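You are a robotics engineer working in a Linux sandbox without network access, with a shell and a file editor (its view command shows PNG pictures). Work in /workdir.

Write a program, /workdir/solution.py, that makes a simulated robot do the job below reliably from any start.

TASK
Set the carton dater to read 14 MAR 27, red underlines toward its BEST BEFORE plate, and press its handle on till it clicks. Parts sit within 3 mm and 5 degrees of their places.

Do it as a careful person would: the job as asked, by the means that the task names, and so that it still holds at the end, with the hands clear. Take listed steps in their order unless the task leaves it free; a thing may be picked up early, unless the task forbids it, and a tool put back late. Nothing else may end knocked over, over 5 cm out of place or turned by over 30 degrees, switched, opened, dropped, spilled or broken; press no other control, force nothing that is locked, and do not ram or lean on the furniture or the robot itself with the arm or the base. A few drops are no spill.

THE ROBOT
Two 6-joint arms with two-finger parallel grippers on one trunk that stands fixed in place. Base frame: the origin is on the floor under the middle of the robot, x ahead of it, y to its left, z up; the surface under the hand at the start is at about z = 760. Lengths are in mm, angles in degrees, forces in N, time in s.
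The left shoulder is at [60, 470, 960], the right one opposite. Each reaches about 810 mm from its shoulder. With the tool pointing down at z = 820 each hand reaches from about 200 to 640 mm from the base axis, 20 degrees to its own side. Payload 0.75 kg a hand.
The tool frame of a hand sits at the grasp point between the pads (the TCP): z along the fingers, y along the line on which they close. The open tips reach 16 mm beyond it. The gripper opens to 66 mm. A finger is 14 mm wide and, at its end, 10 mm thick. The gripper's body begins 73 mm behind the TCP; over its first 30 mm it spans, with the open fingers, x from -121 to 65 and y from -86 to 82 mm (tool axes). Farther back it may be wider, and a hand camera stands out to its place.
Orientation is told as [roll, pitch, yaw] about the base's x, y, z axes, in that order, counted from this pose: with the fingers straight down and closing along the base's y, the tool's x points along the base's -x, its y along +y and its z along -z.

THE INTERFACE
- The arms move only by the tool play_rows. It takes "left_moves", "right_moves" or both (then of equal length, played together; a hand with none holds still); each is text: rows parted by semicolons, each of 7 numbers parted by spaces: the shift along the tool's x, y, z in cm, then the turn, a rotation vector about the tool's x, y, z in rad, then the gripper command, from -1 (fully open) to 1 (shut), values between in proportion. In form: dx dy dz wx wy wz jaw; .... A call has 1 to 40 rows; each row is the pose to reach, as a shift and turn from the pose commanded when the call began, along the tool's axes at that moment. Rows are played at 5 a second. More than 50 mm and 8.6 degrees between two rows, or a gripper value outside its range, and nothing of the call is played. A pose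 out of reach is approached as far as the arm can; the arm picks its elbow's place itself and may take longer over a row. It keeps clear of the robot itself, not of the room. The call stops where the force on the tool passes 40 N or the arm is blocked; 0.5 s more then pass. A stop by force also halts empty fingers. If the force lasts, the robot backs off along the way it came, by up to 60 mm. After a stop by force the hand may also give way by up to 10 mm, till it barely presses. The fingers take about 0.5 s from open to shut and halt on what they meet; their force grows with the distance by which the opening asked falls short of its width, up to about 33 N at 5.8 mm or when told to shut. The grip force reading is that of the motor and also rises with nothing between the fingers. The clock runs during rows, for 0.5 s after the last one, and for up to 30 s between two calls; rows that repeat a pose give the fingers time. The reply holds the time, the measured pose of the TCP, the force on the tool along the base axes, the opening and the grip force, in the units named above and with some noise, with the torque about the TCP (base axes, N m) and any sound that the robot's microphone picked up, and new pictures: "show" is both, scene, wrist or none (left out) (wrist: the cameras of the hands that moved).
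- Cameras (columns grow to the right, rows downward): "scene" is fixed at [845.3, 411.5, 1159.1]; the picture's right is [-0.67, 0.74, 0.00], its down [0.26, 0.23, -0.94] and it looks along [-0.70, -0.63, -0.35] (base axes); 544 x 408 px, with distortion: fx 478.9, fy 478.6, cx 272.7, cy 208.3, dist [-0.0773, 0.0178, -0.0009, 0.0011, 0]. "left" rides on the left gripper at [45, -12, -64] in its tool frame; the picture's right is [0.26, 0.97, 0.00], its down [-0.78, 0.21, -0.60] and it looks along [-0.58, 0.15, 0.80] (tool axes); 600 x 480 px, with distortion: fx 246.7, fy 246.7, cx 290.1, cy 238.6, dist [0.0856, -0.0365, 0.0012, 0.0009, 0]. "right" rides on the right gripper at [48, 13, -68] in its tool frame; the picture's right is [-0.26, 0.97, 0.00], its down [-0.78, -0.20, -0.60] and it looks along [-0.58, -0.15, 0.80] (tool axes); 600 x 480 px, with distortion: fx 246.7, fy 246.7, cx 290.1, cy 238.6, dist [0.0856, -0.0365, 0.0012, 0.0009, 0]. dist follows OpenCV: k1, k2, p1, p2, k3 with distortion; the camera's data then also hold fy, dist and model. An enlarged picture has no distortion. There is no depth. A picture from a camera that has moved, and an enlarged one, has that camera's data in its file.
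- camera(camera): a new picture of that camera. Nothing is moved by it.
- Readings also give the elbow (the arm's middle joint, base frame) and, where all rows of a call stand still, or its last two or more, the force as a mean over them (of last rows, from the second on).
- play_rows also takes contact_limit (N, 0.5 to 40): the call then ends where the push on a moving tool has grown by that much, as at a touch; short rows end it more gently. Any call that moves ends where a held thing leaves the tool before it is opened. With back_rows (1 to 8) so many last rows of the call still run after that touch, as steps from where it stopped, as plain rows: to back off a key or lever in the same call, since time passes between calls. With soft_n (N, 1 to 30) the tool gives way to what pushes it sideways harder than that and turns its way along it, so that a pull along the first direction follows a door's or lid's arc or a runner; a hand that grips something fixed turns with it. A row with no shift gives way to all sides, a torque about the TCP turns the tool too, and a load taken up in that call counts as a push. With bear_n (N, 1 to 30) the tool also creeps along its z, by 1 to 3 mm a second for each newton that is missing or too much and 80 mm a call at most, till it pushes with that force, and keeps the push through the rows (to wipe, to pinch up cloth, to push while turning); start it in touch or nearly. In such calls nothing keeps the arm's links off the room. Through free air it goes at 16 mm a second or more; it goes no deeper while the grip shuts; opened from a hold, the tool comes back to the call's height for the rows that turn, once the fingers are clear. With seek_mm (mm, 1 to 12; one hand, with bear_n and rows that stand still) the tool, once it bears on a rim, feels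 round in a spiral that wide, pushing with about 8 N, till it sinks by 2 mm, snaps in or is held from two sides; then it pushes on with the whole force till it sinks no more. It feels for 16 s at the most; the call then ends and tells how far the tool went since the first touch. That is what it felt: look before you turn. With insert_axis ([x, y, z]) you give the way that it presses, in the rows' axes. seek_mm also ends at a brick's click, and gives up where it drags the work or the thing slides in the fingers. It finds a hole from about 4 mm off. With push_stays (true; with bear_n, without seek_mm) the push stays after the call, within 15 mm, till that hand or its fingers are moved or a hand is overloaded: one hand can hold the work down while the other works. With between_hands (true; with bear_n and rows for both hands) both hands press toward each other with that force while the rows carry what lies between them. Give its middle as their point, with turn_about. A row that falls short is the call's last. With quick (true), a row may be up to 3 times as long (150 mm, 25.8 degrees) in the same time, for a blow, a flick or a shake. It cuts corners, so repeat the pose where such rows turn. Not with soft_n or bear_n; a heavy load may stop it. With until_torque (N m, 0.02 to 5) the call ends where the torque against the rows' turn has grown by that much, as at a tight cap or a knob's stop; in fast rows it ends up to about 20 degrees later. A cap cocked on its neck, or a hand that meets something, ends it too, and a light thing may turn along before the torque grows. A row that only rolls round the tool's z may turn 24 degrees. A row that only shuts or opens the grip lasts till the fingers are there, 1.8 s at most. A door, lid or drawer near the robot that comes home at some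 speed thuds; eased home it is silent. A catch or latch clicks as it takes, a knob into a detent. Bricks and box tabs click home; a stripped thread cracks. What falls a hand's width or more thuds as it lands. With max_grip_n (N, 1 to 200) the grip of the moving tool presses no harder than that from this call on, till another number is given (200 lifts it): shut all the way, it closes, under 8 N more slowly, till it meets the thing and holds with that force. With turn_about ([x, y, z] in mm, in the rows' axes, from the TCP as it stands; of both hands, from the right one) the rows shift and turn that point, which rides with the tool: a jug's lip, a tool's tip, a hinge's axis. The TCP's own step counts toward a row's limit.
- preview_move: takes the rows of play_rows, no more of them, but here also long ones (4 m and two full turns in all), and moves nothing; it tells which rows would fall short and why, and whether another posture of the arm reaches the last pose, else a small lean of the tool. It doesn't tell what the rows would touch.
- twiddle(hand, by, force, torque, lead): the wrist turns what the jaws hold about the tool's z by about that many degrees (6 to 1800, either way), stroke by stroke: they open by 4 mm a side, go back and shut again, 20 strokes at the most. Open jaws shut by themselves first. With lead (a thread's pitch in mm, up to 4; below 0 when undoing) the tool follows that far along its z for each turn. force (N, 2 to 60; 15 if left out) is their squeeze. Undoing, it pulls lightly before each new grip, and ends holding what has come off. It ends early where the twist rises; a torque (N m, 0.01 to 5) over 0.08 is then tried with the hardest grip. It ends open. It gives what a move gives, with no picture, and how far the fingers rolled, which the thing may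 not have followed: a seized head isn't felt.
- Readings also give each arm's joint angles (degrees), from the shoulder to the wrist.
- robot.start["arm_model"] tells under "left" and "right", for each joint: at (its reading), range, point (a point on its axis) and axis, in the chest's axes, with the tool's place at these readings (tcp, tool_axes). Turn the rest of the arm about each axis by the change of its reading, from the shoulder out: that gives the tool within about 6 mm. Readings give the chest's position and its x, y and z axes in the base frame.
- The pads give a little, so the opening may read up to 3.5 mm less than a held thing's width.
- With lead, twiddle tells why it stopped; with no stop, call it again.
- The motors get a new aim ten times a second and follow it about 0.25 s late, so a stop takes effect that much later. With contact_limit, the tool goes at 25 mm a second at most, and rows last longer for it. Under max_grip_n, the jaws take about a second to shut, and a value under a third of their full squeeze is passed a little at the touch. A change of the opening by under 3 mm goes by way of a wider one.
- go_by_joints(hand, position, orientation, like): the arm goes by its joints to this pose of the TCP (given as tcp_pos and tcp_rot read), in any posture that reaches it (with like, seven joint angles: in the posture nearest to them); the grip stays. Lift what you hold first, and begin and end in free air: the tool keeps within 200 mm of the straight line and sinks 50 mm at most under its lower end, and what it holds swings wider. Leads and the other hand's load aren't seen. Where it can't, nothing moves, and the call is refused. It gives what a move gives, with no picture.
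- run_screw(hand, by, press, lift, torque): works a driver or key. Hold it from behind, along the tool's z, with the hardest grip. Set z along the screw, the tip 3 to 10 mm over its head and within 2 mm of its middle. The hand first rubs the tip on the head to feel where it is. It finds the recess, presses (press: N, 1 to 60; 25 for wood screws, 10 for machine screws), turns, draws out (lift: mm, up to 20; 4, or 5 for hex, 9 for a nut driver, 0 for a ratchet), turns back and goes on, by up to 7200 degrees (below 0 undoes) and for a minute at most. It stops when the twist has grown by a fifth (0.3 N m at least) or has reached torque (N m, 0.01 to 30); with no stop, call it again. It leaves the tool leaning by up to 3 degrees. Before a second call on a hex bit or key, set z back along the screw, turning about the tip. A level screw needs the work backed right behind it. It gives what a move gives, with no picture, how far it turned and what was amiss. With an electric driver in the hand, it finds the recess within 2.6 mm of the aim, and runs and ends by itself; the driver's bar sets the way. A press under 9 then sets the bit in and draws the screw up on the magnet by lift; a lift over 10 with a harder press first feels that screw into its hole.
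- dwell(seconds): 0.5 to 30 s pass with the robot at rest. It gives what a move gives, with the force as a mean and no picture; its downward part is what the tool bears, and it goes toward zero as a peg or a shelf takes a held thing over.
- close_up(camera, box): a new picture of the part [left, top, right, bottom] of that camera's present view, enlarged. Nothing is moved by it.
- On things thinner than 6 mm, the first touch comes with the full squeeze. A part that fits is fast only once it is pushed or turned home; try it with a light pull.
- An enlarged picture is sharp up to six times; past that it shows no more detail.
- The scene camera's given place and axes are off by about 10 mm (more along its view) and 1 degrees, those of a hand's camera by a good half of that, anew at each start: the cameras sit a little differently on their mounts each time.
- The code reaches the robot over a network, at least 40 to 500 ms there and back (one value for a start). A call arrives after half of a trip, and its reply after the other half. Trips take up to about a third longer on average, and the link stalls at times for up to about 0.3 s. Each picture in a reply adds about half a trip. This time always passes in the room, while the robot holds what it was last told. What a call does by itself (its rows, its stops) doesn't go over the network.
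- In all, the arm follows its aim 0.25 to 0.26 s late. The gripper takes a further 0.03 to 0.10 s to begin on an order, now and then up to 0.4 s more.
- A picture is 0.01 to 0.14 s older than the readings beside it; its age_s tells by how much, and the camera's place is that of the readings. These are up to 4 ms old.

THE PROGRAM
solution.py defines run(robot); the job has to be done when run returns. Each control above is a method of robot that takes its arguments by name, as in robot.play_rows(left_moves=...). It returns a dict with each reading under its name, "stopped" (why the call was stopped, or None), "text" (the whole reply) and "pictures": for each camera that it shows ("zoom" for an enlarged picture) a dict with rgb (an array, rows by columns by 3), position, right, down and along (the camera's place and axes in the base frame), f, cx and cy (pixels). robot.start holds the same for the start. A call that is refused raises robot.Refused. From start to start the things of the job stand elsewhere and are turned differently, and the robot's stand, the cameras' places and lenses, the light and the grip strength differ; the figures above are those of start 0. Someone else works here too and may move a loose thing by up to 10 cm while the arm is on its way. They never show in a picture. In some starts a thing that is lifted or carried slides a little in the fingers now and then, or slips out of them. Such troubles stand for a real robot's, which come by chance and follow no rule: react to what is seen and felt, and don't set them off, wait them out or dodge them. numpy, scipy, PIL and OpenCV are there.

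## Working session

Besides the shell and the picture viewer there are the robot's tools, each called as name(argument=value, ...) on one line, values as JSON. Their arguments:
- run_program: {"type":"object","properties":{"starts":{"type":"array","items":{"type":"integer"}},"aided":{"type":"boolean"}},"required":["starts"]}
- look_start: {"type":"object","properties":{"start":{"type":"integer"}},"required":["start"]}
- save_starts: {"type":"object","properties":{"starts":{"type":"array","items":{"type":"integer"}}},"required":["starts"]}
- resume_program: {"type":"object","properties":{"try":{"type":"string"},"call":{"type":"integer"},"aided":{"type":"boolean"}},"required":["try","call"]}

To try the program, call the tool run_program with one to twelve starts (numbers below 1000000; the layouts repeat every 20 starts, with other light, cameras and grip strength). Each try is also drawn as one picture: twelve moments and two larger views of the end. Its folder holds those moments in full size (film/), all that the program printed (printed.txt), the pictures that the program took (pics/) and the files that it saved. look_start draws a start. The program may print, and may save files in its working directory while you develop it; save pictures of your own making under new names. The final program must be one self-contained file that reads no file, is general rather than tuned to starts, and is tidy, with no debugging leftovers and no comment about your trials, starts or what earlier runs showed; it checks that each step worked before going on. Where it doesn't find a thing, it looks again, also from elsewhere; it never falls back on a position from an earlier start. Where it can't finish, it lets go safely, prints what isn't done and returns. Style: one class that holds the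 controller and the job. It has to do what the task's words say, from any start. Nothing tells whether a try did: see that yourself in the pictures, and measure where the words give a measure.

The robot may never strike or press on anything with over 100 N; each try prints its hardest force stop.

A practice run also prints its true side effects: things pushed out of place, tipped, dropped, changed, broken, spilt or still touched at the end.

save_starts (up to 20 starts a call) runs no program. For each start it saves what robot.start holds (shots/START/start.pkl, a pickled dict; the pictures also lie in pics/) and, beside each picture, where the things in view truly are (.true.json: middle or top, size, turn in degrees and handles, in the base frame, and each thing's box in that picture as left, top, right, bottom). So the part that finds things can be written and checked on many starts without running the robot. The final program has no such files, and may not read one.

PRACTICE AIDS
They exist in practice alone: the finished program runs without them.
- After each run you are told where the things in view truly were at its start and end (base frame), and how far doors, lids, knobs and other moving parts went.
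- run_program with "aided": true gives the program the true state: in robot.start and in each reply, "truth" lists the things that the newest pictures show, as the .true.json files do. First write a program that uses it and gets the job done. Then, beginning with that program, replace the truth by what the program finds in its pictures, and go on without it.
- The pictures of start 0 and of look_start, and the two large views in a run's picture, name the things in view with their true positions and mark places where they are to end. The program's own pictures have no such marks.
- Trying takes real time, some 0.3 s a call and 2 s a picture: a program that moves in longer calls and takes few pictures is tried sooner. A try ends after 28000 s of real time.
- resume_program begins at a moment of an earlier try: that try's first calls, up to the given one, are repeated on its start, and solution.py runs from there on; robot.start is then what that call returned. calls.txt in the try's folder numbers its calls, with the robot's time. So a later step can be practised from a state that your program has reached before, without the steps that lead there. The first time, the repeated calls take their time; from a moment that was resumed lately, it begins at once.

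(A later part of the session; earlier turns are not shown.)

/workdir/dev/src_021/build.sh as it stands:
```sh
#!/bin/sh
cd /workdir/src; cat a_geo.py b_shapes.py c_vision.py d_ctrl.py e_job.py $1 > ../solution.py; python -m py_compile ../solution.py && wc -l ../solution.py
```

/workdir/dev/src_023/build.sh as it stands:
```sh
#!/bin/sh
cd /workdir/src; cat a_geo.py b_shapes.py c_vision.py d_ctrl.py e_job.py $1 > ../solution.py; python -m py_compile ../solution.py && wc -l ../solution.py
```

```bash
cd /workdir; cat src/e_job.py; cat src/z_debug.py
```

```text
    # ---------------------------------------------------------------------------- planning

    def cost(self, arm, name, where, grip):
        """How bad it is to take or leave a part here with this grip."""
        tips = where @ grip
        cost = slant(tips)
        if cost < 100:
            cost += max(self.strain(arm, tips), self.strain(arm, raised(tips, 50)))
        if cost < 100:
            cost += cramping(name, where, grip, self.known(name))
        return cost

    def fitting_cost(self, arm, name, grip):
        return min(self.cost(arm, name, place, grip) for place in self.places(name))

    def ways(self, name):
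        """Every way of holding a part, with the cost of getting it from there into its place."""
        ways = [SimpleNamespace(arm=arm, grip=grip, drawback=drawback, cost=self.fitting_cost(arm, name, grip))
                for arm in self.arms for grip, drawback in grips(name)]
        limit = min(way.cost + way.drawback for way in ways) + RELAY
        if limit > 100:
            raise RuntimeError(f"neither hand reaches the place of part {name}")
        for way in ways:
            way.direct = way.cost < limit
            way.cost = min(way.cost, limit) + way.drawback
        return ways, limit

    def righting_ways(self, name, where):
        """Every way of holding a part that is askew, with the cost of then setting it down."""
        ways, ends = [], attitudes(name)
        for grip, drawback in righting_grips(name, where):
            cost = min((left + slant(end @ grip) + cramping(name, end, grip, [])
                        for end, left in ends if slant(end @ grip) < 100), default=100)
            ways += [SimpleNamespace(arm=arm, grip=grip, cost=cost + drawback) for arm in self.arms]
        return ways

    def best_way(self, name, where, ways, least=100.0):
        """The cheapest way of taking a part that is here and its whole cost, if that is under least."""
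        best = None
        for way in sorted(ways, key=lambda way: way.cost):
            if way.cost < least:
                cost = way.cost + self.cost(way.arm, name, where, way.grip)
                best, least = (way, cost) if cost < least else (best, least)
        return best, least

    def crowding(self, points):
        """The cost of putting a part that has these points near other things or near the table's edge."""
        room = min([gap(points, *other) for other in self.known()]
                   + [size(points[:, :2] - spot).min() - 20 for spot in self.taken_spots])
        return (100 * (room < 20 or points[:, 0].min() < self.brink - 5) + (max(0, 55 - room) / 12) ** 2
                + (max(0, points[:, 0].max() + 35 - FAR) / 8) ** 2)

    def choose_spot(self, arm):
        """A pose on a free part of the table from which the held part can be taken on to the frame."""
        name, best, least = arm.holds, None, 100.0
        spots = [np.array([x, y, TABLE + 15])
                 for x in np.arange(self.brink + 15, 460, 20) for y in range(-240, 241, 20)]
        spots.sort(key=lambda spot: self.crowding(spot[None])
                   + sum(max(0, size(spot - SHOULDER[hand]) - 505) / 25 for hand in HANDS))
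        spots = spots[:14] + (spots[14::6] if arm.righting else [])
        ends = attitudes(name) + [(on_table(name, DOWN @ arm.hold), REGRASP + 15)]
        for attitude, left in ends if arm.righting else ends[:1]:
            if left >= least:
                continue
            lying = lean(attitude) > 45
            rest = attitude if lying else ends[0][0]
            ways = (self.righting_ways(name, rest) if lying
                    else [way for way in self.ways(name)[0] if way.direct or arm.righting])
            bound, most = min(way.cost for way in ways), 30 if lying else 100
            for place in (flat(x, y, 0, yaw) for x, y, _ in spots for yaw in range(0, 360, 30)):
                cost = left + self.cost(arm, name, place @ attitude, inv(arm.hold))
                if cost + bound < least:
                    cost += self.crowding(apply(place @ attitude, corners(SHAPES[name].boxes)))
                if cost + bound < least:
                    cost += self.best_way(name, place @ rest, ways, min(most, least - cost))[1]
                    best, least = (place @ attitude, cost) if cost < least - 0.01 else (best, least)
        if best is None:
            arm.righting = True
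            raise RuntimeError(f"there is no free place for part {name}")
        return best

    def order(self):
        """The blocks in an order that leaves the camera a free view of each pocket."""
        way = min(self.ways("MAR")[0], key=lambda way: way.cost)
        return DATE if way.grip[0, 0] > 0 else DATE[::-1]

    # ---------------------------------------------------------------------------- handling

    def grips_part(self, arm):
        return abs(self.reply[arm.hand + "_grip_width"] + 1 - breadth(arm.holds, inv(arm.hold))) < 3

    def fetch(self, name):
        """Takes a part in the best way, avoiding those that have failed."""
        where = self.things[name]
        ways = self.righting_ways(name, where) if askew(where) else self.ways(name)[0]
        for way in ways:
            way.cost += 4 * sum(abs(way.grip[:3, 1] @ axis) > 0.9 for axis in self.attempts[name]) ** 2
        way = self.best_way(name, where, ways)[0]
        self.attempts[name].append(way.grip[:3, 1] if way else np.zeros(3))
        if way is None:
            self.forget(name, where)
            self.search(name)
            raise RuntimeError(f"part {name} cannot be taken where it is")
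        self.take(way.arm, name, way.grip)

    def take(self, arm, name, grip):
        arm.righting = askew(self.things[name])
        self.set_jaws(arm, opening(name, grip))
        for height, margin in ((45, 14), (17 + 9 * arm.righting, 8)):
            self.travel(arm, raised(self.things[name] @ grip, height))
            self.observe(arm, self.look_at(arm, corners(SHAPES[name].boxes), self.things[name], margin), name, NEARBY)
        goal = self.things[name] @ grip
        if self.lower(arm, goal, 17 if arm.righting and name == "handle" else 8) > 4:
            raise RuntimeError(f"the fingers did not get down beside part {name}")
        self.line_up(arm, goal)
        x, _, z, _, pivot, _ = twist(inv(self.tips(arm)) @ self.things.pop(name) @ grip)
        arm.holds, arm.hold = name, pose((x, 0, z), (0, pivot, 0)) @ inv(grip)  # closing centres the part
        arm.nearness, arm.catches = 0.0, 0
        self.set_jaws(arm, 0.0)
        if not self.grips_part(arm):
            raise RuntimeError(f"the fingers did not close on part {name}")
        self.attempts[name].clear()
        self.move(arm, raised(self.tips(arm), 30), step=8.0, free=False)
        self.check_hold(arm)

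    def seat(self, arm, where, entry):
        """Lowers the held part to a pose, most exactly at the height of entry; tells how high it stays."""
        foot = apply(arm.hold, (0, 0, -SHAPES[arm.holds].height))
        return self.lower(arm, where @ inv(arm.hold), entry, foot, 3.5)

    def release(self, arm):
        """Opens the fingers, takes the hand off, and notes where the part should now stand."""
        name, where, grip = arm.holds, self.tips(arm) @ arm.hold, inv(arm.hold)
        arm.holds, self.things[name] = None, levelled(where)
        if arm.righting:
            arm.righting = False
            self.forget(name, where)
        self.set_jaws(arm, opening(name, grip))
        self.move(arm, pose(way_off(name, where, grip)) @ self.tips(arm))

    def put_down(self, arm):
        name, where = arm.holds, self.choose_spot(arm)
        self.travel(arm, raised(where, 65) @ inv(arm.hold))
        self.check_hold(arm)
        if self.cost(arm, name, where, inv(arm.hold)) >= 100:
            raise RuntimeError(f"part {name} has slid too far for this place")
        area = offsets((84 if name == "handle" else 33, 3), (33, 3))[:, :3, 3]
        ground = apply(flat(*where[:2, 3], TABLE, heading(where)), area)
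        if not self.is_free(arm, self.view_of(arm, self.photograph(arm, ground)), ground):
            self.taken_spots.append(where[:2, 3])
            raise RuntimeError("the place on the table is taken")
        self.move(arm, raised(where, 10) @ inv(arm.hold), step=20.0)
        if self.seat(arm, raised(where, -1.5), 1.5) > 6 and not arm.righting:
            self.taken_spots.append(where[:2, 3])
            raise RuntimeError(f"part {name} did not come down on the table")
        self.release(arm)

    def aside(self, arm, name, tips):
        """The shift of the hand by which its camera sees the frame's plate past the handle."""
        across = self.things["frame"][:3, 1]
        offset = (self.eye(arm, tips) - tips)[:3, 3] @ across
        return pose(across * (name == "handle") * max(0, 14 + 1.5 * offset))

    def look_at_place(self, arm, name):
        """An enlarged view of a part's place and of the frame around it."""
        reach = 66 if name == "handle" else 42
        around = [(x, y, z) for x in (-reach, reach) for y in (-30, 18) for z in (0, HEAD)]
        return self.look_at(arm, around, self.things["frame"] @ pose((SEATS[name][0][0, 3], 0, 0)), 0)

    def insert(self, arm):
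        name = arm.holds
        entry = PEG if name == "handle" else SHANK
        index = np.argmin([self.cost(arm, name, place, inv(arm.hold))
                           + size(self.aside(arm, name, place @ inv(arm.hold))[:3, 3]) / 10
                           for place in self.places(name)])

        def above(height):
            return raised(self.places(name)[index], entry + height) @ inv(arm.hold)

        shift = self.aside(arm, name, above(0))
        self.travel(arm, shift @ above(26))
        self.check_hold(arm)
        self.observe(arm, self.look_at_place(arm, name), "frame", NEARBY)
        self.travel(arm, shift @ above(7))
        self.observe(arm, self.look_at_place(arm, name), "frame", CLOSE_BY)
        if size(shift[:3, 3]) > 2:
            self.move(arm, above(7))
        self.check_hold(arm)
        trial = pose(apply(flat(0, 0, 0, heading(above(0))), (*TRIALS[arm.catches % len(TRIALS)], 0)))
        short = self.seat(arm, trial @ self.places(name)[index], entry - 0.5)
        if short > entry - 4:
            arm.catches += 1
            arm.nearness = min(2.0, arm.nearness + max(0, short - entry - 0.4))
            raise RuntimeError(f"part {name} caught on the rim")
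        if name == "handle":
            self.press(arm, above(-entry))
        self.release(arm)
        if size(shift[:3, 3]) > 2:
            self.move(arm, inv(shift) @ self.tips(arm))
        self.inspect(arm, name)

    def press(self, arm, goal):
        """Pushes down ever harder till the handle clicks."""
        for depth in (8, 14, 20, 26, 32):
            if not self.clicked:
                self.move(arm, raised(goal, -depth), step=5.0, free=False)
        self.move(arm, self.tips(arm), free=False)
        if not self.clicked:
            raise RuntimeError("the handle did not click")

    def inspect(self, arm, name):
        """Checks that a part sits in its place, and if so counts it as fitted."""
        view = self.look_at(arm, corners(SHAPES[name].boxes), self.things[name], 8)
        fit = self.track(arm, view, name, self.things[name], NEARBY, (8, 8, 8, 2, 2, 8))
        if fit.score < 0.65:
            self.lose(name)
        self.things[name] = fit.pose
        self.observe(arm, self.look_at_place(arm, name), "frame", NEARBY)
        error = min((twist(inv(place) @ fit.pose) for place in self.places(name)), key=size)
        if size(error[:3]) > 2.2 or size(error[3:]) > 4:
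            raise RuntimeError(f"part {name} does not sit in its place")
        del self.things[name]
        self.fitted.append(name)

    def review(self):
        """Looks again, from the side of the frame's plate, at the handle that has clicked."""
        self.things["handle"] = self.places("handle")[0]
        arm = self.watch(apply(self.things["frame"], (0, -45, 30)), 180)
        if arm is None:
            raise RuntimeError("neither camera gets a view of the frame")
        self.inspect(arm, "handle")

    def recover(self):
        """After a mishap: lets go of what is not properly held, and lifts the hands clear."""
        for arm in self.arms:
            if arm.holds and not self.grips_part(arm):
                self.forget(arm.holds, self.tips(arm))
                width, arm.holds = opening(arm.holds, inv(arm.hold)), None
                self.set_jaws(arm, width)
            elif arm.holds and self.clicked:
                self.release(arm)
            arm.righting &= arm.holds is not None
            rise = (CARRY_HEIGHT if arm.holds else CLEAR_HEIGHT) - self.lowest(arm, self.tips(arm))
            if rise > 5:
                self.move(arm, raised(self.tips(arm), rise), free=False)
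            if arm.stopped:
                self.anchor(arm, self.solve(arm, raised(self.tips(arm), 15)))

    def advance(self, name):
        """Takes the next step toward getting a part into its place."""
        holder = next((arm for arm in self.arms if arm.holds == name), None)
        if "frame" not in self.things:
            self.search("frame")
        elif self.clicked and not holder:
            self.review()
        elif holder:
            fits = self.fitting_cost(holder, name, inv(holder.hold)) < self.ways(name)[1] + 3
            (self.insert if fits and not holder.righting else self.put_down)(holder)
        elif name not in self.things:
            self.search(name)
        else:
            self.fetch(name)

    def set_type(self, order):
        """Goes on with the block in hand or the next one; one that is hard to take waits for the others."""
        held = [arm.holds for arm in self.arms if arm.holds]
        waiting = [name for name in order if name not in self.fitted]
        waiting.sort(key=lambda name: len(self.attempts[name]) // 2)
        self.advance((held + waiting)[0])

    def persist(self, step, done):
        """Repeats a step till it is done, and gives up after too many tries or mishaps."""
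        tries = mishaps = 0
        while not done():
            tries += 1
            if tries > 40 or mishaps > 11:
                raise RuntimeError("too much has gone wrong")
            try:
                step()
            except RuntimeError as mishap:
                print(f"Trouble: {mishap}")
                mishaps += 1
                with contextlib.suppress(RuntimeError):
                    self.recover()

    def withdraw(self):
        """Puts down whatever is still held, and takes both hands away."""
        for arm in self.arms:
            for _ in range(4):
                with contextlib.suppress(RuntimeError):
                    self.recover()
                    if arm.holds:
                        self.put_down(arm)
                    self.park(arm)
                    break

    def run(self):
        try:
            self.persist(self.calibrate, lambda: self.brink is not None)
            for name in ("handle", "MAR"):
                self.persist(lambda: self.search(name), lambda: name in self.things)
            order = self.order()
            for count in range(len(DATE)):
                self.persist(lambda: self.set_type(order), lambda: len(self.fitted) > count)
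            self.persist(lambda: self.advance("handle"), lambda: "handle" in self.fitted)
        except RuntimeError as failure:
            print(f"Giving up: {failure}")
        self.withdraw()
        missing = [name for name in DATE + ("handle",) if name not in self.fitted]
        if missing:
            print(f"Not done: not seen to sit in the frame: {', '.join(missing)}.")
        else:
            print("The dater reads 14 MAR 27 and its handle has clicked on.")


def run(robot):
    Dater(robot).run()


import pickle, time
np.set_printoptions(precision=2, suppress=True, linewidth=200)
DBG = SimpleNamespace(views=[], fits=[], pics=0, moves=[], truth=None)


def _wrap():
    C = Dater
    follow, view_of, photograph = C.follow, C.view_of, C.photograph

    def f(self, arm, path, free=True):
        q0 = self.joints(arm); tr = arm.trail.copy()
        follow(self, arm, path, free)
        q = self.joints(arm)
        e = self.tips_at(arm, q)[:3, 3] - self.tips_at(arm, path[-1])[:3, 3]
        DBG.moves.append((self.reply['clock'], arm.hand, q0, np.array(path), q, tr, free, self.reply[arm.hand + '_wrist_force']))
        if VERBOSE:
            print('   mv %.1f' % self.reply['clock'], arm.hand[0], len(path), 'd', self.tips_at(arm, path[-1])[:3, 3] - self.tips_at(arm, q0)[:3, 3], 'err', e, 'dq', q - path[-1], '' if free else ('F', self.reply[arm.hand + '_wrist_force']))
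    C.follow = f

    nudge = C.nudge

    def nd(self, arm, turn, free=True):
        q0 = self.joints(arm)
        nudge(self, arm, turn, free)
        q = self.joints(arm); P = lambda j: (self.tips_at(arm, j) @ pose((0, 0, 20)))[:3, 3]
        if VERBOSE:
            print('   nd %.1f' % self.reply['clock'], arm.hand[0], 'd', P(q0 + turn) - P(q0), 'err', P(q) - P(q0 + turn), 'spin %.2f' % (q - q0 - turn)[5], '' if free else ('F', self.reply[arm.hand + '_wrist_force']))
    C.nudge = nd

    def ph(self, arm, points=None):
        p = photograph(self, arm, points); DBG.pics += 1; p['n'] = DBG.pics
        return p
    C.photograph = ph

    def vo(self, arm, p):
        v = view_of(self, arm, p); v.n = p['n']
        DBG.views.append(dict(n=p['n'], hand=arm.hand, focal=v.focal, centre=v.centre, pose=v.pose, tips=v.tips, joints=v.joints, balance=arm.balance, width=self.reply[arm.hand + '_grip_width'], things=dict(self.things), holds=arm.holds, hold=arm.hold, clock=self.reply['clock'], camera=arm.camera, mount=arm.mount))
        return v
    C.view_of = vo
    track = C.track
    inspect = C.inspect

    def ins(self, arm, name):
        try:
            inspect(self, arm, name)
        finally:
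            fit = next((f for _, n, f in DBG.fits[::-1] if n == name), None)
            if fit and 'frame' in self.things: print('   error', min((twist(inv(place) @ fit.pose) for place in self.places(name)), key=size))
    C.inspect = ins
    play = C.play

    def pl(self, arm, commands, **k):
        try:
            play(self, arm, commands, **k)
        finally:
            odd = [l for l in self.reply['text'].split('\n') if not l.startswith(('left_', 'right_', 'chest', 'clock', 'left joints allow', 'right joints allow'))]
            if odd: print('   TEXT', self.reply['clock'], odd, repr(self.reply.get('heard')), repr(self.reply['stopped']))
    C.play = pl

    def tk(self, arm, view, name, guess, *a, **k):
        fit = track(self, arm, view, name, guess, *a, **k)
        DBG.fits.append((view.n, name, fit))
        print('  pic', view.n, 'track', name, 'score %.2f n %d' % (fit.score, fit.count), 'moved', twist(inv(guess) @ fit.pose), 'at', fit.pose[:3, 3], '%.1f' % heading(fit.pose), 'lean %.1f' % lean(fit.pose))
        return fit
    C.track = tk
    for n in [n for n in ('calibrate', 'search', 'take', 'put_down', 'insert', 'seat', 'press', 'recover', 'inspect', 'choose_spot', 'release', 'lower', 'seek_fallen') if hasattr(C, n)]:
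        def mk(n, g):
            def w(self, *a, **k):
                print('%.1f' % self.reply['clock'], '>>', n, [x.hand if hasattr(x, 'hand') else x if isinstance(x, str) else twist(x) if getattr(x, 'shape', 0) == (4, 4) else '.' for x in a])
                r = g(self, *a, **k)
                if n == 'calibrate':
                    for arm in self.arms: print(arm.hand, 'offsets', arm.offsets, 'mount', arm.mount, 'cam', arm.camera[:3, 3], 'bal', arm.balance)
                    for sg in self.sightings: print('  ', sg.arm.hand, sg.mark.name, sg.mark.pose[:2, 3], self.disagreement(sg))
                    print({k: (v[:3, 3], round(heading(v), 1)) for k, v in self.things.items()})
                if isinstance(r, (bool, np.bool_, float)): print('   ->', r)
                return r
            setattr(C, n, w)
        mk(n, getattr(C, n))


_ff = find_fallen


def find_fallen(view, name, others, hints=()):
    fit = _ff(view, name, others, hints)
    if fit is not None: DBG.fits.append((view.n, name, fit))
    print('  pic', view.n, 'fallen', name, None if fit is None else 'score %.2f n %d lean %.0f at %s' % (fit.score, fit.count, lean(fit.pose), fit.pose[:3, 3]))
    return fit


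VERBOSE = True
_print = print
_LOG = []


def print(*a):
    line = ' '.join(str(x) for x in a); _LOG.append(line)
    if line.startswith(('Trouble', 'Giving', 'Not done', 'The dater', '   TEXT')): _print(line[:230])


_wrap()
_run = run


def run(robot):
    try:
        _run(robot)
    finally:
        open('log.txt', 'w').write('\n'.join(_LOG))
        pickle.dump(vars(DBG), open('dbg.pkl', 'wb'))
```

```bash
cd /workdir; src/build.sh z_debug.py; awk 'length>120' src/[a-e]_{geo,shapes,vision,ctrl,job}.py 2>/dev/null | head; cd dev; time OMP_NUM_THREADS=1 python mock.py 8 2>&1 | tail -8
```

```text
1651 ../solution.py
The dater reads 14 MAR 27 and its handle has clicked on.
calls 113 clock 157
real	0m8.811s
user	0m8.723s
sys	0m0.081s
```

run_program(starts=[89,90,94,95,80,81,82,83,84,86])

```text
start 89: the program ran to its end; ended at 668 s after 319 calls; force stops 0; side effects: none; picture: runs/024_start89/film.png
truly, at the start (base frame, mm): dater frame middle [322.0, -118.0, 774.0], turned 104.0 degrees; digit seven block middle [369.0, 157.0, 781.0], turned -102.0 degrees; digit one block middle [352.0, 75.0, 781.0], turned -102.0 degrees; march block middle [430.0, 145.0, 781.0], turned -102.0 degrees; digit two block middle [422.0, 104.0, 781.0], turned -102.0 degrees; digit four block middle [405.0, 21.0, 781.0], turned -102.0 degrees; dater handle middle [436.0, -281.0, 794.0], turned -144.0 degrees; may block middle [361.0, 116.0, 781.0], turned -102.0 degrees; digit three block middle [344.0, 34.0, 781.0], turned -102.0 degrees; digit nine block middle [413.0, 62.0, 781.0], turned -102.0 degrees; type case middle [387.0, 89.0, 767.0], turned -102.0 degrees; teacup middle [570.0, 50.0, 791.0], turned 60.0 degrees; thank-you card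 middle [560.0, 190.0, 761.0], turned -95.0 degrees; teacup middle [580.0, -70.0, 791.0], turned -70.0 degrees; sealed nutmeg pouch middle [575.0, -235.0, 767.0]; teaspoon middle [660.0, 20.0, 767.0], turned -85.0 degrees
truly, at the end (base frame, mm): dater frame middle [319.0, -122.0, 774.0], turned 103.0 degrees; digit seven block middle [304.0, -80.0, 777.0], turned 103.0 degrees; digit one block middle [323.0, -166.0, 777.0], turned 104.0 degrees; march block middle [314.0, -123.0, 777.0], turned 103.0 degrees; digit two block middle [309.0, -102.0, 777.0], turned 103.0 degrees; digit four block middle [319.0, -144.0, 777.0], turned 103.0 degrees; dater handle middle [314.0, -123.0, 812.0], turned 103.0 degrees; waybill sticker middle [575.0, -420.0, 761.0], turned -94.0 degrees; label backing card middle [575.0, -420.0, 760.0], turned -94.0 degrees; may block middle [361.0, 116.0, 781.0], turned -102.0 degrees; open mango pouch middle [610.0, 365.0, 768.0]; sealed nutmeg pouch middle [575.0, -235.0, 767.0]; thank-you card middle [560.0, 190.0, 761.0], turned -95.0 degrees; type case middle [387.0, 89.0, 767.0], turned -102.0 degrees; digit nine block middle [413.0, 62.0, 781.0], turned -102.0 degrees; sealer timer dial middle [581.0, 620.0, 788.0], turned to 0.0 degrees (shut 0.0, open 180.0)
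truly, parts that move: sealer timer dial turns from 0 (shut) to 180 (open) degrees: 0 at the start, 0 to 0 on the way, 0 at the end
   TEXT 647.9 ['heard: snap'] 'snap' None
The dater reads 14 MAR 27 and its handle has clicked on.

start 90: the program ran to its end; ended at 779 s after 397 calls; force stops 0; side effects: none; picture: runs/024_start90/film.png
truly, at the start (base frame, mm): dater frame middle [423.0, -90.0, 774.0], turned -78.0 degrees; digit seven block middle [331.0, 251.0, 781.0], turned -59.0 degrees; digit one block middle [374.0, 179.0, 781.0], turned -59.0 degrees; march block middle [385.0, 283.0, 781.0], turned -59.0 degrees; digit two block middle [406.0, 247.0, 781.0], turned -59.0 degrees; digit four block middle [449.0, 174.0, 781.0], turned -59.0 degrees; dater handle middle [343.0, -272.0, 794.0], turned -29.0 degrees; digit three block middle [396.0, 143.0, 781.0], turned -59.0 degrees; may block middle [353.0, 215.0, 781.0], turned -59.0 degrees; digit nine block middle [428.0, 211.0, 781.0], turned -59.0 degrees; type case middle [390.0, 213.0, 767.0], turned -59.0 degrees; teacup middle [570.0, 150.0, 791.0], turned 60.0 degrees; teacup middle [580.0, 30.0, 791.0], turned -70.0 degrees; sealed nutmeg pouch middle [575.0, -135.0, 767.0]; thank-you card middle [560.0, 290.0, 761.0], turned -95.0 degrees; waybill sticker middle [575.0, -320.0, 761.0], turned -94.0 degrees
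truly, at the end (base frame, mm): dater frame middle [424.0, -91.0, 774.0], turned -77.0 degrees; digit seven block middle [440.0, -132.0, 777.0], turned -77.0 degrees; digit one block middle [420.0, -46.0, 777.0], turned -77.0 degrees; march block middle [430.0, -90.0, 777.0], turned -77.0 degrees; digit two block middle [435.0, -111.0, 777.0], turned -77.0 degrees; digit four block middle [425.0, -68.0, 777.0], turned -77.0 degrees; dater handle middle [430.0, -90.0, 812.0], turned -77.0 degrees; may block middle [352.0, 216.0, 781.0], turned -59.0 degrees; digit nine block middle [427.0, 212.0, 781.0], turned -59.0 degrees; type case middle [389.0, 214.0, 767.0], turned -59.0 degrees; digit three block middle [395.0, 144.0, 781.0], turned -59.0 degrees; thank-you card middle [560.0, 290.0, 761.0], turned -95.0 degrees; waybill sticker middle [575.0, -320.0, 761.0], turned -94.0 degrees; label backing card middle [575.0, -320.0, 760.0], turned -94.0 degrees; open mango pouch middle [610.0, 465.0, 768.0]; teacup middle [570.0, 150.0, 791.0], turned 60.0 degrees
Trouble: part 2 is not where it was expected
   TEXT 762.1 ['heard: snap'] 'snap' None
The dater reads 14 MAR 27 and its handle has clicked on.

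start 94: the program ran to its end; ended at 623 s after 322 calls; force stops 0; side effects: none; picture: runs/024_start94/film.png
truly, at the start (base frame, mm): dater frame middle [423.0, -51.0, 774.0], turned -66.0 degrees; digit seven block middle [341.0, 232.0, 781.0], turned -85.0 degrees; digit one block middle [349.0, 148.0, 781.0], turned -85.0 degrees; march block middle [403.0, 237.0, 781.0], turned -85.0 degrees; digit two block middle [407.0, 195.0, 781.0], turned -85.0 degrees; digit four block middle [401.0, 111.0, 789.0], turned -120.0 degrees; dater handle middle [379.0, -222.0, 794.0], turned 166.0 degrees; may block middle [345.0, 190.0, 781.0], turned -85.0 degrees; digit three block middle [353.0, 106.0, 781.0], turned -85.0 degrees; digit nine block middle [411.0, 154.0, 781.0], turned -85.0 degrees; type case middle [378.0, 172.0, 767.0], turned -85.0 degrees; teacup middle [570.0, 150.0, 791.0], turned 60.0 degrees; teacup middle [580.0, 30.0, 791.0], turned -70.0 degrees; thank-you card middle [560.0, 290.0, 761.0], turned -95.0 degrees; sealed nutmeg pouch middle [575.0, -135.0, 767.0]; teaspoon middle [660.0, 120.0, 767.0], turned -85.0 degrees
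truly, at the end (base frame, mm): dater frame middle [424.0, -51.0, 774.0], turned -66.0 degrees; digit seven block middle [448.0, -89.0, 777.0], turned -66.0 degrees; digit one block middle [412.0, -9.0, 777.0], turned -66.0 degrees; march block middle [430.0, -49.0, 777.0], turned -66.0 degrees; digit two block middle [439.0, -69.0, 777.0], turned -66.0 degrees; digit four block middle [421.0, -29.0, 777.0], turned -66.0 degrees; dater handle middle [430.0, -49.0, 812.0], turned 114.0 degrees; may block middle [345.0, 190.0, 781.0], turned -85.0 degrees; type case middle [378.0, 172.0, 767.0], turned -85.0 degrees; digit nine block middle [411.0, 153.0, 781.0], turned -85.0 degrees; waybill sticker middle [575.0, -320.0, 761.0], turned -94.0 degrees; label backing card middle [575.0, -320.0, 760.0], turned -94.0 degrees; thank-you card middle [560.0, 290.0, 761.0], turned -95.0 degrees; digit three block middle [353.0, 106.0, 781.0], turned -85.0 degrees; open mango pouch middle [610.0, 465.0, 768.0]; teacup middle [570.0, 150.0, 791.0], turned 60.0 degrees
   TEXT 605.0 ['heard: snap'] 'snap' None
The dater reads 14 MAR 27 and its handle has clicked on.

start 95: the program ran to its end; ended at 607 s after 302 calls; force stops 0; side effects: none; picture: runs/024_start95/film.png
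truly, at the start (base frame, mm): dater frame middle [428.0, -25.0, 774.0], turned -15.0 degrees; digit seven block middle [382.0, 219.0, 781.0], turned -66.0 degrees; digit one block middle [416.0, 142.0, 781.0], turned -66.0 degrees; march block middle [438.0, 244.0, 781.0], turned -66.0 degrees; digit two block middle [455.0, 206.0, 781.0], turned -66.0 degrees; digit four block middle [489.0, 129.0, 781.0], turned -66.0 degrees; dater handle middle [367.0, -245.0, 794.0], turned -45.0 degrees; may block middle [399.0, 181.0, 781.0], turned -66.0 degrees; digit three block middle [433.0, 104.0, 781.0], turned -66.0 degrees; type case middle [436.0, 174.0, 767.0], turned -66.0 degrees; digit nine block middle [472.0, 167.0, 781.0], turned -66.0 degrees; teacup middle [620.0, 150.0, 791.0], turned 60.0 degrees
truly, at the end (base frame, mm): dater frame middle [428.0, -22.0, 774.0], turned -16.0 degrees; digit seven block middle [473.0, -28.0, 777.0], turned -16.0 degrees; digit one block middle [388.0, -4.0, 777.0], turned -16.0 degrees; march block middle [430.0, -16.0, 777.0], turned -16.0 degrees; digit two block middle [451.0, -22.0, 777.0], turned -16.0 degrees; digit four block middle [409.0, -10.0, 777.0], turned -16.0 degrees; dater handle middle [430.0, -16.0, 812.0], turned 164.0 degrees; may block middle [399.0, 181.0, 781.0], turned -66.0 degrees; type case middle [435.0, 174.0, 767.0], turned -66.0 degrees; digit nine block middle [472.0, 168.0, 781.0], turned -66.0 degrees; digit three block middle [433.0, 104.0, 781.0], turned -66.0 degrees; thank-you card middle [610.0, 290.0, 761.0], turned -95.0 degrees; waybill sticker middle [625.0, -320.0, 761.0], turned -94.0 degrees; label backing card middle [625.0, -320.0, 760.0], turned -94.0 degrees;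 open mango pouch middle [660.0, 465.0, 768.0]; teacup middle [620.0, 150.0, 791.0], turned 60.0 degrees
   TEXT 586.4 ['heard: snap'] 'snap' None
The dater reads 14 MAR 27 and its handle has clicked on.

start 80: the program ran to its end; ended at 787 s after 416 calls; force stops 0; side effects: none; picture: runs/024_start80/film.png
truly, at the start (base frame, mm): dater frame middle [430.0, -130.0, 774.0], turned 72.0 degrees; digit seven block middle [388.0, 178.0, 781.0], turned -106.0 degrees; digit one block middle [365.0, 97.0, 781.0], turned -106.0 degrees; march block middle [448.0, 161.0, 781.0], turned -106.0 degrees; digit two block middle [436.0, 120.0, 781.0], turned -106.0 degrees; digit four block middle [414.0, 40.0, 781.0], turned -106.0 degrees; dater handle middle [373.0, -317.0, 794.0], turned -117.0 degrees; digit three block middle [354.0, 56.0, 781.0], turned -106.0 degrees; may block middle [377.0, 137.0, 781.0], turned -106.0 degrees; digit nine block middle [425.0, 80.0, 781.0], turned -106.0 degrees; waybill sticker middle [575.0, -420.0, 761.0], turned -94.0 degrees; label backing card middle [575.0, -420.0, 760.0], turned -94.0 degrees; sealed nutmeg pouch middle [575.0, -235.0, 767.0]; type case middle [401.0, 109.0, 767.0], turned -106.0 degrees; teacup middle [570.0, 50.0, 791.0], turned 60.0 degrees; teacup middle [580.0, -70.0, 791.0], turned -70.0 degrees
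truly, at the end (base frame, mm): dater frame middle [427.0, -131.0, 774.0], turned 71.0 degrees; digit seven block middle [436.0, -88.0, 777.0], turned 71.0 degrees; digit one block middle [407.0, -171.0, 777.0], turned 71.0 degrees; march block middle [422.0, -129.0, 777.0], turned 71.0 degrees; digit two block middle [429.0, -108.0, 777.0], turned 71.0 degrees; digit four block middle [415.0, -150.0, 777.0], turned 71.0 degrees; dater handle middle [422.0, -129.0, 812.0], turned 71.0 degrees; may block middle [376.0, 136.0, 781.0], turned -106.0 degrees; waybill sticker middle [575.0, -420.0, 761.0], turned -94.0 degrees; label backing card middle [575.0, -420.0, 760.0], turned -94.0 degrees; open mango pouch middle [610.0, 365.0, 768.0]; sealed nutmeg pouch middle [575.0, -235.0, 767.0]; type case middle [400.0, 107.0, 767.0], turned -106.0 degrees; thank-you card middle [560.0, 190.0, 761.0], turned -95.0 degrees; digit nine block middle [424.0, 79.0, 781.0], turned -106.0 degrees; digit three block middle [352.0, 56.0, 781.0], turned -106.0 degrees
Trouble: part 7 is not where it was expected
   TEXT 771.8 ['heard: snap'] 'snap' None
The dater reads 14 MAR 27 and its handle has clicked on.

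start 81: the program ran to its end; ended at 715 s after 369 calls; force stops 0; side effects: none; picture: runs/024_start81/film.png
truly, at the start (base frame, mm): dater frame middle [372.0, -107.0, 774.0], turned 32.0 degrees; digit seven block middle [299.0, 180.0, 781.0], turned -89.0 degrees; digit one block middle [301.0, 97.0, 781.0], turned -89.0 degrees; march block middle [361.0, 182.0, 781.0], turned -89.0 degrees; digit two block middle [362.0, 140.0, 781.0], turned -89.0 degrees; digit four block middle [363.0, 56.0, 781.0], turned -89.0 degrees; dater handle middle [387.0, -416.0, 794.0], turned -16.0 degrees; digit nine block middle [363.0, 98.0, 781.0], turned -89.0 degrees; digit three block middle [301.0, 55.0, 781.0], turned -89.0 degrees; may block middle [300.0, 138.0, 781.0], turned -89.0 degrees; type case middle [331.0, 118.0, 767.0], turned -89.0 degrees; teacup middle [570.0, 50.0, 791.0], turned 60.0 degrees; teacup middle [580.0, -70.0, 791.0], turned -70.0 degrees; thank-you card middle [560.0, 190.0, 761.0], turned -95.0 degrees; sealed nutmeg pouch middle [575.0, -235.0, 767.0]; teaspoon middle [660.0, 20.0, 767.0], turned -85.0 degrees
truly, at the end (base frame, mm): dater frame middle [370.0, -109.0, 774.0], turned 32.0 degrees; digit seven block middle [404.0, -80.0, 777.0], turned 32.0 degrees; digit one block middle [329.0, -126.0, 777.0], turned 32.0 degrees; march block middle [367.0, -103.0, 777.0], turned 32.0 degrees; digit two block middle [386.0, -92.0, 777.0], turned 32.0 degrees; digit four block middle [348.0, -115.0, 777.0], turned 32.0 degrees; dater handle middle [367.0, -103.0, 812.0], turned -148.0 degrees; may block middle [300.0, 139.0, 781.0], turned -89.0 degrees; waybill sticker middle [575.0, -420.0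, 761.0], turned -94.0 degrees; label backing card middle [575.0, -420.0, 760.0], turned -94.0 degrees; type case middle [331.0, 119.0, 767.0], turned -89.0 degrees; open mango pouch middle [610.0, 365.0, 768.0]; digit nine block middle [362.0, 99.0, 781.0], turned -89.0 degrees; sealed nutmeg pouch middle [575.0, -235.0, 767.0]; thank-you card middle [560.0, 190.0, 761.0], turned -95.0 degrees; digit three block middle [302.0, 56.0, 781.0], turned -89.0 degrees
   TEXT 691.7 ['heard: snap'] 'snap' None
The dater reads 14 MAR 27 and its handle has clicked on.

start 82: the program ran to its end; ended at 944 s after 436 calls; force stops 0; side effects: none; picture: runs/024_start82/film.png
truly, at the start (base frame, mm): dater frame middle [457.0, -97.0, 774.0], turned -141.0 degrees; digit seven block middle [389.0, 251.0, 781.0], turned -77.0 degrees; digit one block middle [408.0, 170.0, 781.0], turned -77.0 degrees; march block middle [449.0, 266.0, 781.0], turned -77.0 degrees; digit two block middle [459.0, 225.0, 781.0], turned -77.0 degrees; digit four block middle [478.0, 143.0, 781.0], turned -77.0 degrees; dater handle middle [425.0, -224.0, 794.0], turned 166.0 degrees; may block middle [398.0, 211.0, 781.0], turned -77.0 degrees; digit three block middle [418.0, 129.0, 781.0], turned -77.0 degrees; digit nine block middle [468.0, 184.0, 781.0], turned -77.0 degrees; type case middle [433.0, 197.0, 767.0], turned -77.0 degrees; teacup middle [620.0, 200.0, 791.0], turned 60.0 degrees; teacup middle [630.0, 80.0, 791.0], turned -70.0 degrees
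truly, at the end (base frame, mm): dater frame middle [457.0, -98.0, 774.0], turned -141.0 degrees; digit seven block middle [426.0, -129.0, 777.0], turned -141.0 degrees; digit one block middle [495.0, -75.0, 777.0], turned -141.0 degrees; march block middle [460.0, -102.0, 777.0], turned -141.0 degrees; digit two block middle [443.0, -116.0, 777.0], turned -141.0 degrees; digit four block middle [478.0, -89.0, 777.0], turned -142.0 degrees; dater handle middle [460.0, -102.0, 812.0], turned 39.0 degrees; may block middle [398.0, 211.0, 781.0], turned -76.0 degrees; type case middle [433.0, 198.0, 767.0], turned -76.0 degrees; digit nine block middle [468.0, 185.0, 781.0], turned -76.0 degrees; digit three block middle [417.0, 129.0, 781.0], turned -76.0 degrees; thank-you card middle [610.0, 340.0, 761.0], turned -95.0 degrees; waybill sticker middle [625.0, -270.0, 761.0], turned -94.0 degrees; label backing card middle [625.0, -270.0, 760.0], turned -94.0 degrees; teacup middle [620.0, 200.0, 791.0], turned 60.0 degrees; open mango pouch middle [660.0, 515.0, 768.0]
truly, parts that move: kettle switch turns from 0 (shut) to 14 (open) degrees: 0 at the start, 0 to 0 on the way, 0 at the end
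   TEXT 925.7 ['heard: snap'] 'snap' None
The dater reads 14 MAR 27 and its handle has clicked on.

start 83: the program ran to its end; ended at 574 s after 306 calls; force stops 0; side effects: none; picture: runs/024_start83/film.png
truly, at the start (base frame, mm): dater frame middle [432.0, 41.0, 774.0], turned -77.0 degrees; digit seven block middle [348.0, 334.0, 781.0], turned -117.0 degrees; digit one block middle [310.0, 259.0, 781.0], turned -117.0 degrees; march block middle [403.0, 306.0, 781.0], turned -117.0 degrees; digit two block middle [384.0, 268.0, 781.0], turned -117.0 degrees; digit four block middle [346.0, 193.0, 781.0], turned -117.0 degrees; dater handle middle [326.0, -152.0, 794.0], turned 73.0 degrees; may block middle [329.0, 296.0, 781.0], turned -117.0 degrees; thank-you card middle [560.0, 390.0, 761.0], turned -95.0 degrees; digit nine block middle [365.0, 231.0, 781.0], turned -117.0 degrees; teacup middle [570.0, 250.0, 791.0], turned 60.0 degrees; type case middle [347.0, 264.0, 767.0], turned -117.0 degrees; digit three block middle [291.0, 222.0, 781.0], turned -117.0 degrees; open mango pouch middle [610.0, 565.0, 768.0]; teacup middle [580.0, 130.0, 791.0], turned -70.0 degrees; teaspoon middle [660.0, 220.0, 767.0], turned -85.0 degrees
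truly, at the end (base frame, mm): dater frame middle [428.0, 42.0, 774.0], turned -76.0 degrees; digit seven block middle [445.0, 1.0, 777.0], turned -76.0 degrees; digit one block middle [423.0, 86.0, 777.0], turned -76.0 degrees; march block middle [434.0, 44.0, 777.0], turned -76.0 degrees; digit two block middle [440.0, 22.0, 777.0], turned -76.0 degrees; digit four block middle [428.0, 65.0, 777.0], turned -76.0 degrees; dater handle middle [434.0, 44.0, 812.0], turned -76.0 degrees; may block middle [327.0, 298.0, 781.0], turned -118.0 degrees; type case middle [345.0, 265.0, 767.0], turned -117.0 degrees; digit nine block middle [363.0, 232.0, 781.0], turned -117.0 degrees; digit three block middle [288.0, 223.0, 781.0], turned -117.0 degrees; thank-you card middle [560.0, 390.0, 761.0], turned -95.0 degrees; teacup middle [570.0, 250.0, 791.0], turned 60.0 degrees; waybill sticker middle [575.0, -220.0, 761.0], turned -94.0 degrees; label backing card middle [575.0, -220.0, 760.0], turned -94.0 degrees; teacup middle [580.0, 130.0, 791.0], turned -70.0 degrees
truly, parts that move: kettle switch turns from 0 (shut) to 14 (open) degrees: 0 at the start, 0 to 0 on the way, 0 at the end
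   TEXT 555.3 ['heard: snap'] 'snap' None
The dater reads 14 MAR 27 and its handle has clicked on.

start 84: the program ran to its end; ended at 969 s after 455 calls; force stops 0; side effects: none; picture: runs/024_start84/film.png
truly, at the start (base frame, mm): dater frame middle [348.0, -55.0, 774.0], turned -110.0 degrees; digit seven block middle [333.0, 201.0, 781.0], turned -71.0 degrees; digit one block middle [360.0, 121.0, 781.0], turned -71.0 degrees; march block middle [392.0, 221.0, 781.0], turned -71.0 degrees; digit two block middle [405.0, 181.0, 781.0], turned -71.0 degrees; digit four block middle [433.0, 102.0, 781.0], turned -71.0 degrees; dater handle middle [404.0, -321.0, 794.0], turned 30.0 degrees; digit three block middle [374.0, 82.0, 781.0], turned -71.0 degrees; may block middle [347.0, 161.0, 781.0], turned -71.0 degrees; digit nine block middle [419.0, 141.0, 781.0], turned -71.0 degrees; type case middle [383.0, 151.0, 767.0], turned -71.0 degrees; teacup middle [570.0, 150.0, 791.0], turned 60.0 degrees; sealed nutmeg pouch middle [575.0, -135.0, 767.0]; teacup middle [580.0, 30.0, 791.0], turned -70.0 degrees; waybill sticker middle [575.0, -320.0, 761.0], turned -94.0 degrees; label backing card middle [575.0, -320.0, 760.0], turned -94.0 degrees
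truly, at the end (base frame, mm): dater frame middle [347.0, -54.0, 774.0], turned -110.0 degrees; digit seven block middle [338.0, -97.0, 777.0], turned -110.0 degrees; digit one block middle [368.0, -15.0, 777.0], turned -110.0 degrees; march block middle [353.0, -56.0, 777.0], turned -110.0 degrees; digit two block middle [346.0, -76.0, 777.0], turned -110.0 degrees; digit four block middle [360.0, -36.0, 777.0], turned -110.0 degrees; dater handle middle [353.0, -56.0, 812.0], turned 70.0 degrees; may block middle [347.0, 162.0, 781.0], turned -71.0 degrees; type case middle [383.0, 152.0, 767.0], turned -71.0 degrees; digit nine block middle [420.0, 141.0, 781.0], turned -70.0 degrees; thank-you card middle [560.0, 290.0, 761.0], turned -95.0 degrees; waybill sticker middle [575.0, -320.0, 761.0], turned -94.0 degrees; label backing card middle [575.0, -320.0, 760.0], turned -94.0 degrees; open mango pouch middle [610.0, 465.0, 768.0]; digit three block middle [374.0, 82.0, 781.0], turned -71.0 degrees; teacup middle [570.0, 150.0, 791.0], turned 60.0 degrees
   TEXT 432.0 ['stopped in row 9 (left hand): the held thing left the tool; the commanded pose is now the measured one'] None 'stopped in row 9 (left hand): the held thing left the tool; the commanded pose is now the measured one'
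Trouble: the left arm was stopped in row 9 (left hand): the held thing left the tool; the commanded pose is now the measured one
   TEXT 895.0 ['stopped in row 9 (right hand): the held thing left the tool; the commanded pose is now the measured one'] None 'stopped in row 9 (right hand): the held thing left the tool; the commanded pose is now the measured on
Trouble: the right arm was stopped in row 9 (right hand): the held thing left the tool; the commanded pose is now the measured one
   TEXT 950.7 ['heard: snap'] 'snap' None
The dater reads 14 MAR 27 and its handle has clicked on.

start 86: the program ran to its end; ended at 935 s after 482 calls; force stops 0; side effects: none; picture: runs/024_start86/film.png
truly, at the start (base frame, mm): dater frame middle [290.0, -188.0, 774.0], turned 85.0 degrees; digit seven block middle [312.0, 184.0, 781.0], turned -71.0 degrees; digit one block middle [340.0, 104.0, 781.0], turned -71.0 degrees; march block middle [371.0, 204.0, 781.0], turned -71.0 degrees; digit two block middle [385.0, 164.0, 781.0], turned -71.0 degrees; digit four block middle [412.0, 85.0, 781.0], turned -71.0 degrees; dater handle middle [483.0, -224.0, 794.0], turned -87.0 degrees; digit three block middle [353.0, 64.0, 781.0], turned -71.0 degrees; digit nine block middle [398.0, 124.0, 781.0], turned -71.0 degrees; may block middle [326.0, 144.0, 781.0], turned -71.0 degrees; type case middle [362.0, 134.0, 767.0], turned -71.0 degrees; teacup middle [580.0, 80.0, 791.0], turned -70.0 degrees; teacup middle [570.0, 200.0, 791.0], turned 60.0 degrees; sealed nutmeg pouch middle [575.0, -85.0, 767.0]; waybill sticker middle [575.0, -270.0, 761.0], turned -94.0 degrees; label backing card middle [575.0, -270.0, 760.0], turned -94.0 degrees
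truly, at the end (base frame, mm): dater frame middle [288.0, -194.0, 774.0], turned 85.0 degrees; digit seven block middle [286.0, -150.0, 777.0], turned 85.0 degrees; digit one block middle [279.0, -237.0, 777.0], turned 85.0 degrees; march block middle [283.0, -193.0, 777.0], turned 85.0 degrees; digit two block middle [285.0, -171.0, 777.0], turned 85.0 degrees; digit four block middle [281.0, -215.0, 777.0], turned 85.0 degrees; dater handle middle [282.0, -194.0, 812.0], turned 85.0 degrees; may block middle [325.0, 145.0, 781.0], turned -71.0 degrees; thank-you card middle [560.0, 340.0, 761.0], turned -95.0 degrees; type case middle [361.0, 136.0, 767.0], turned -71.0 degrees; digit nine block middle [397.0, 126.0, 781.0], turned -71.0 degrees; waybill sticker middle [575.0, -270.0, 761.0], turned -94.0 degrees; label backing card middle [575.0, -270.0, 760.0], turned -94.0 degrees; teacup middle [570.0, 200.0, 791.0], turned 60.0 degrees; open mango pouch middle [610.0, 515.0, 768.0]; digit three block middle [353.0, 66.0, 781.0], turned -71.0 degrees
Trouble: part MAR is not where it was expected
Trouble: part handle caught on the rim
   TEXT 914.7 ['heard: snap'] 'snap' None
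The dater reads 14 MAR 27 and its handle has clicked on.
```

```bash
cd /workdir/dev; python t54.py 024 2>&1 | tail -30; ls ../runs/024_start84 | head -30
```

```text
-25 -7 7 caught 0 
  mean [  0.   -14.85  17.44   0.19   0.37  -0.59  -0.18   0.16  -0.53   0.29  -0.32 -80.58] 
  sd   [0.   1.44 2.48 0.38 0.47 0.65 0.64 0.64 0.62 0.64 0.8  4.48]
-7 7 22 caught 0 
  mean [  0.    -0.25  30.78  -0.04   0.23  -0.04  -0.35   0.14  -0.54  -0.07   0.56 -84.3 ] 
  sd   [0.   1.09 1.8  0.44 0.37 0.44 0.72 0.35 0.65 0.4  0.65 5.25]
7 22 16 caught 0 
  mean [  0.    14.53  46.83  -0.27  -0.11  -0.02   0.07  -0.14  -0.56  -0.07   0.56 -83.88] 
  sd   [0.   0.45 1.85 0.6  0.44 0.25 0.85 0.62 0.89 0.19 0.61 4.65]
22 40 5 caught 0 
  mean [  0.    28.24  60.64   0.24   0.08  -0.15   0.4    0.03   0.41  -0.07   0.93 -81.64] 
  sd   [0.   0.78 1.55 0.33 0.34 0.1  0.42 0.14 0.4  0.18 0.06 2.27]
handle 10 caught 1 
  mean [  0.1    6.4   43.44   0.05  -0.04  -0.09   0.32  -0.09   0.36   0.39   0.07 -86.82] 
  sd   [ 0.3  10.43 10.73  0.58  0.73  0.36  0.33  0.93  0.91  0.4   0.76  5.  ]
       c tilt view  dbx dby dbz dfx dfy dfout h ax.out camz
('start83', 'handle', 'r') [  0.    30.79  70.39   0.48  -0.71   0.11   0.8   -0.46   0.87   0.35   0.64 -85.91]
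('start86', 'handle', 'r') [  1.    -0.34  34.91  -0.28   0.47  -0.04  -0.19  -0.05   0.13   0.06  -0.83 -82.25]
('start90', 'MAR', 'l') [  0.    26.88  57.98   0.61  -0.33  -0.31   0.43   0.17   0.47   0.18   0.94 -82.33]
('start90', '4', 'l') [  0.    28.99  61.7    0.44  -0.29  -0.11   0.9    0.1    0.87   0.08   0.93 -82.33]
('start94', '2', 'l') [  0.    28.88  62.49   0.27   0.53  -0.16   0.15  -0.21   0.11  -0.29   0.98 -83.18]
('start94', 'MAR', 'l') [  0.    27.87  60.98   0.27   0.33  -0.17   0.79   0.13   0.8   -0.1    0.98 -83.18]
('start95', '7', 'l') [  0.    28.57  60.05  -0.36   0.16   0.    -0.25  -0.04  -0.18  -0.25   0.81 -77.17]
calls.txt
dbg.pkl
film
film.png
log.txt
pics
printed.txt
solution.py
```

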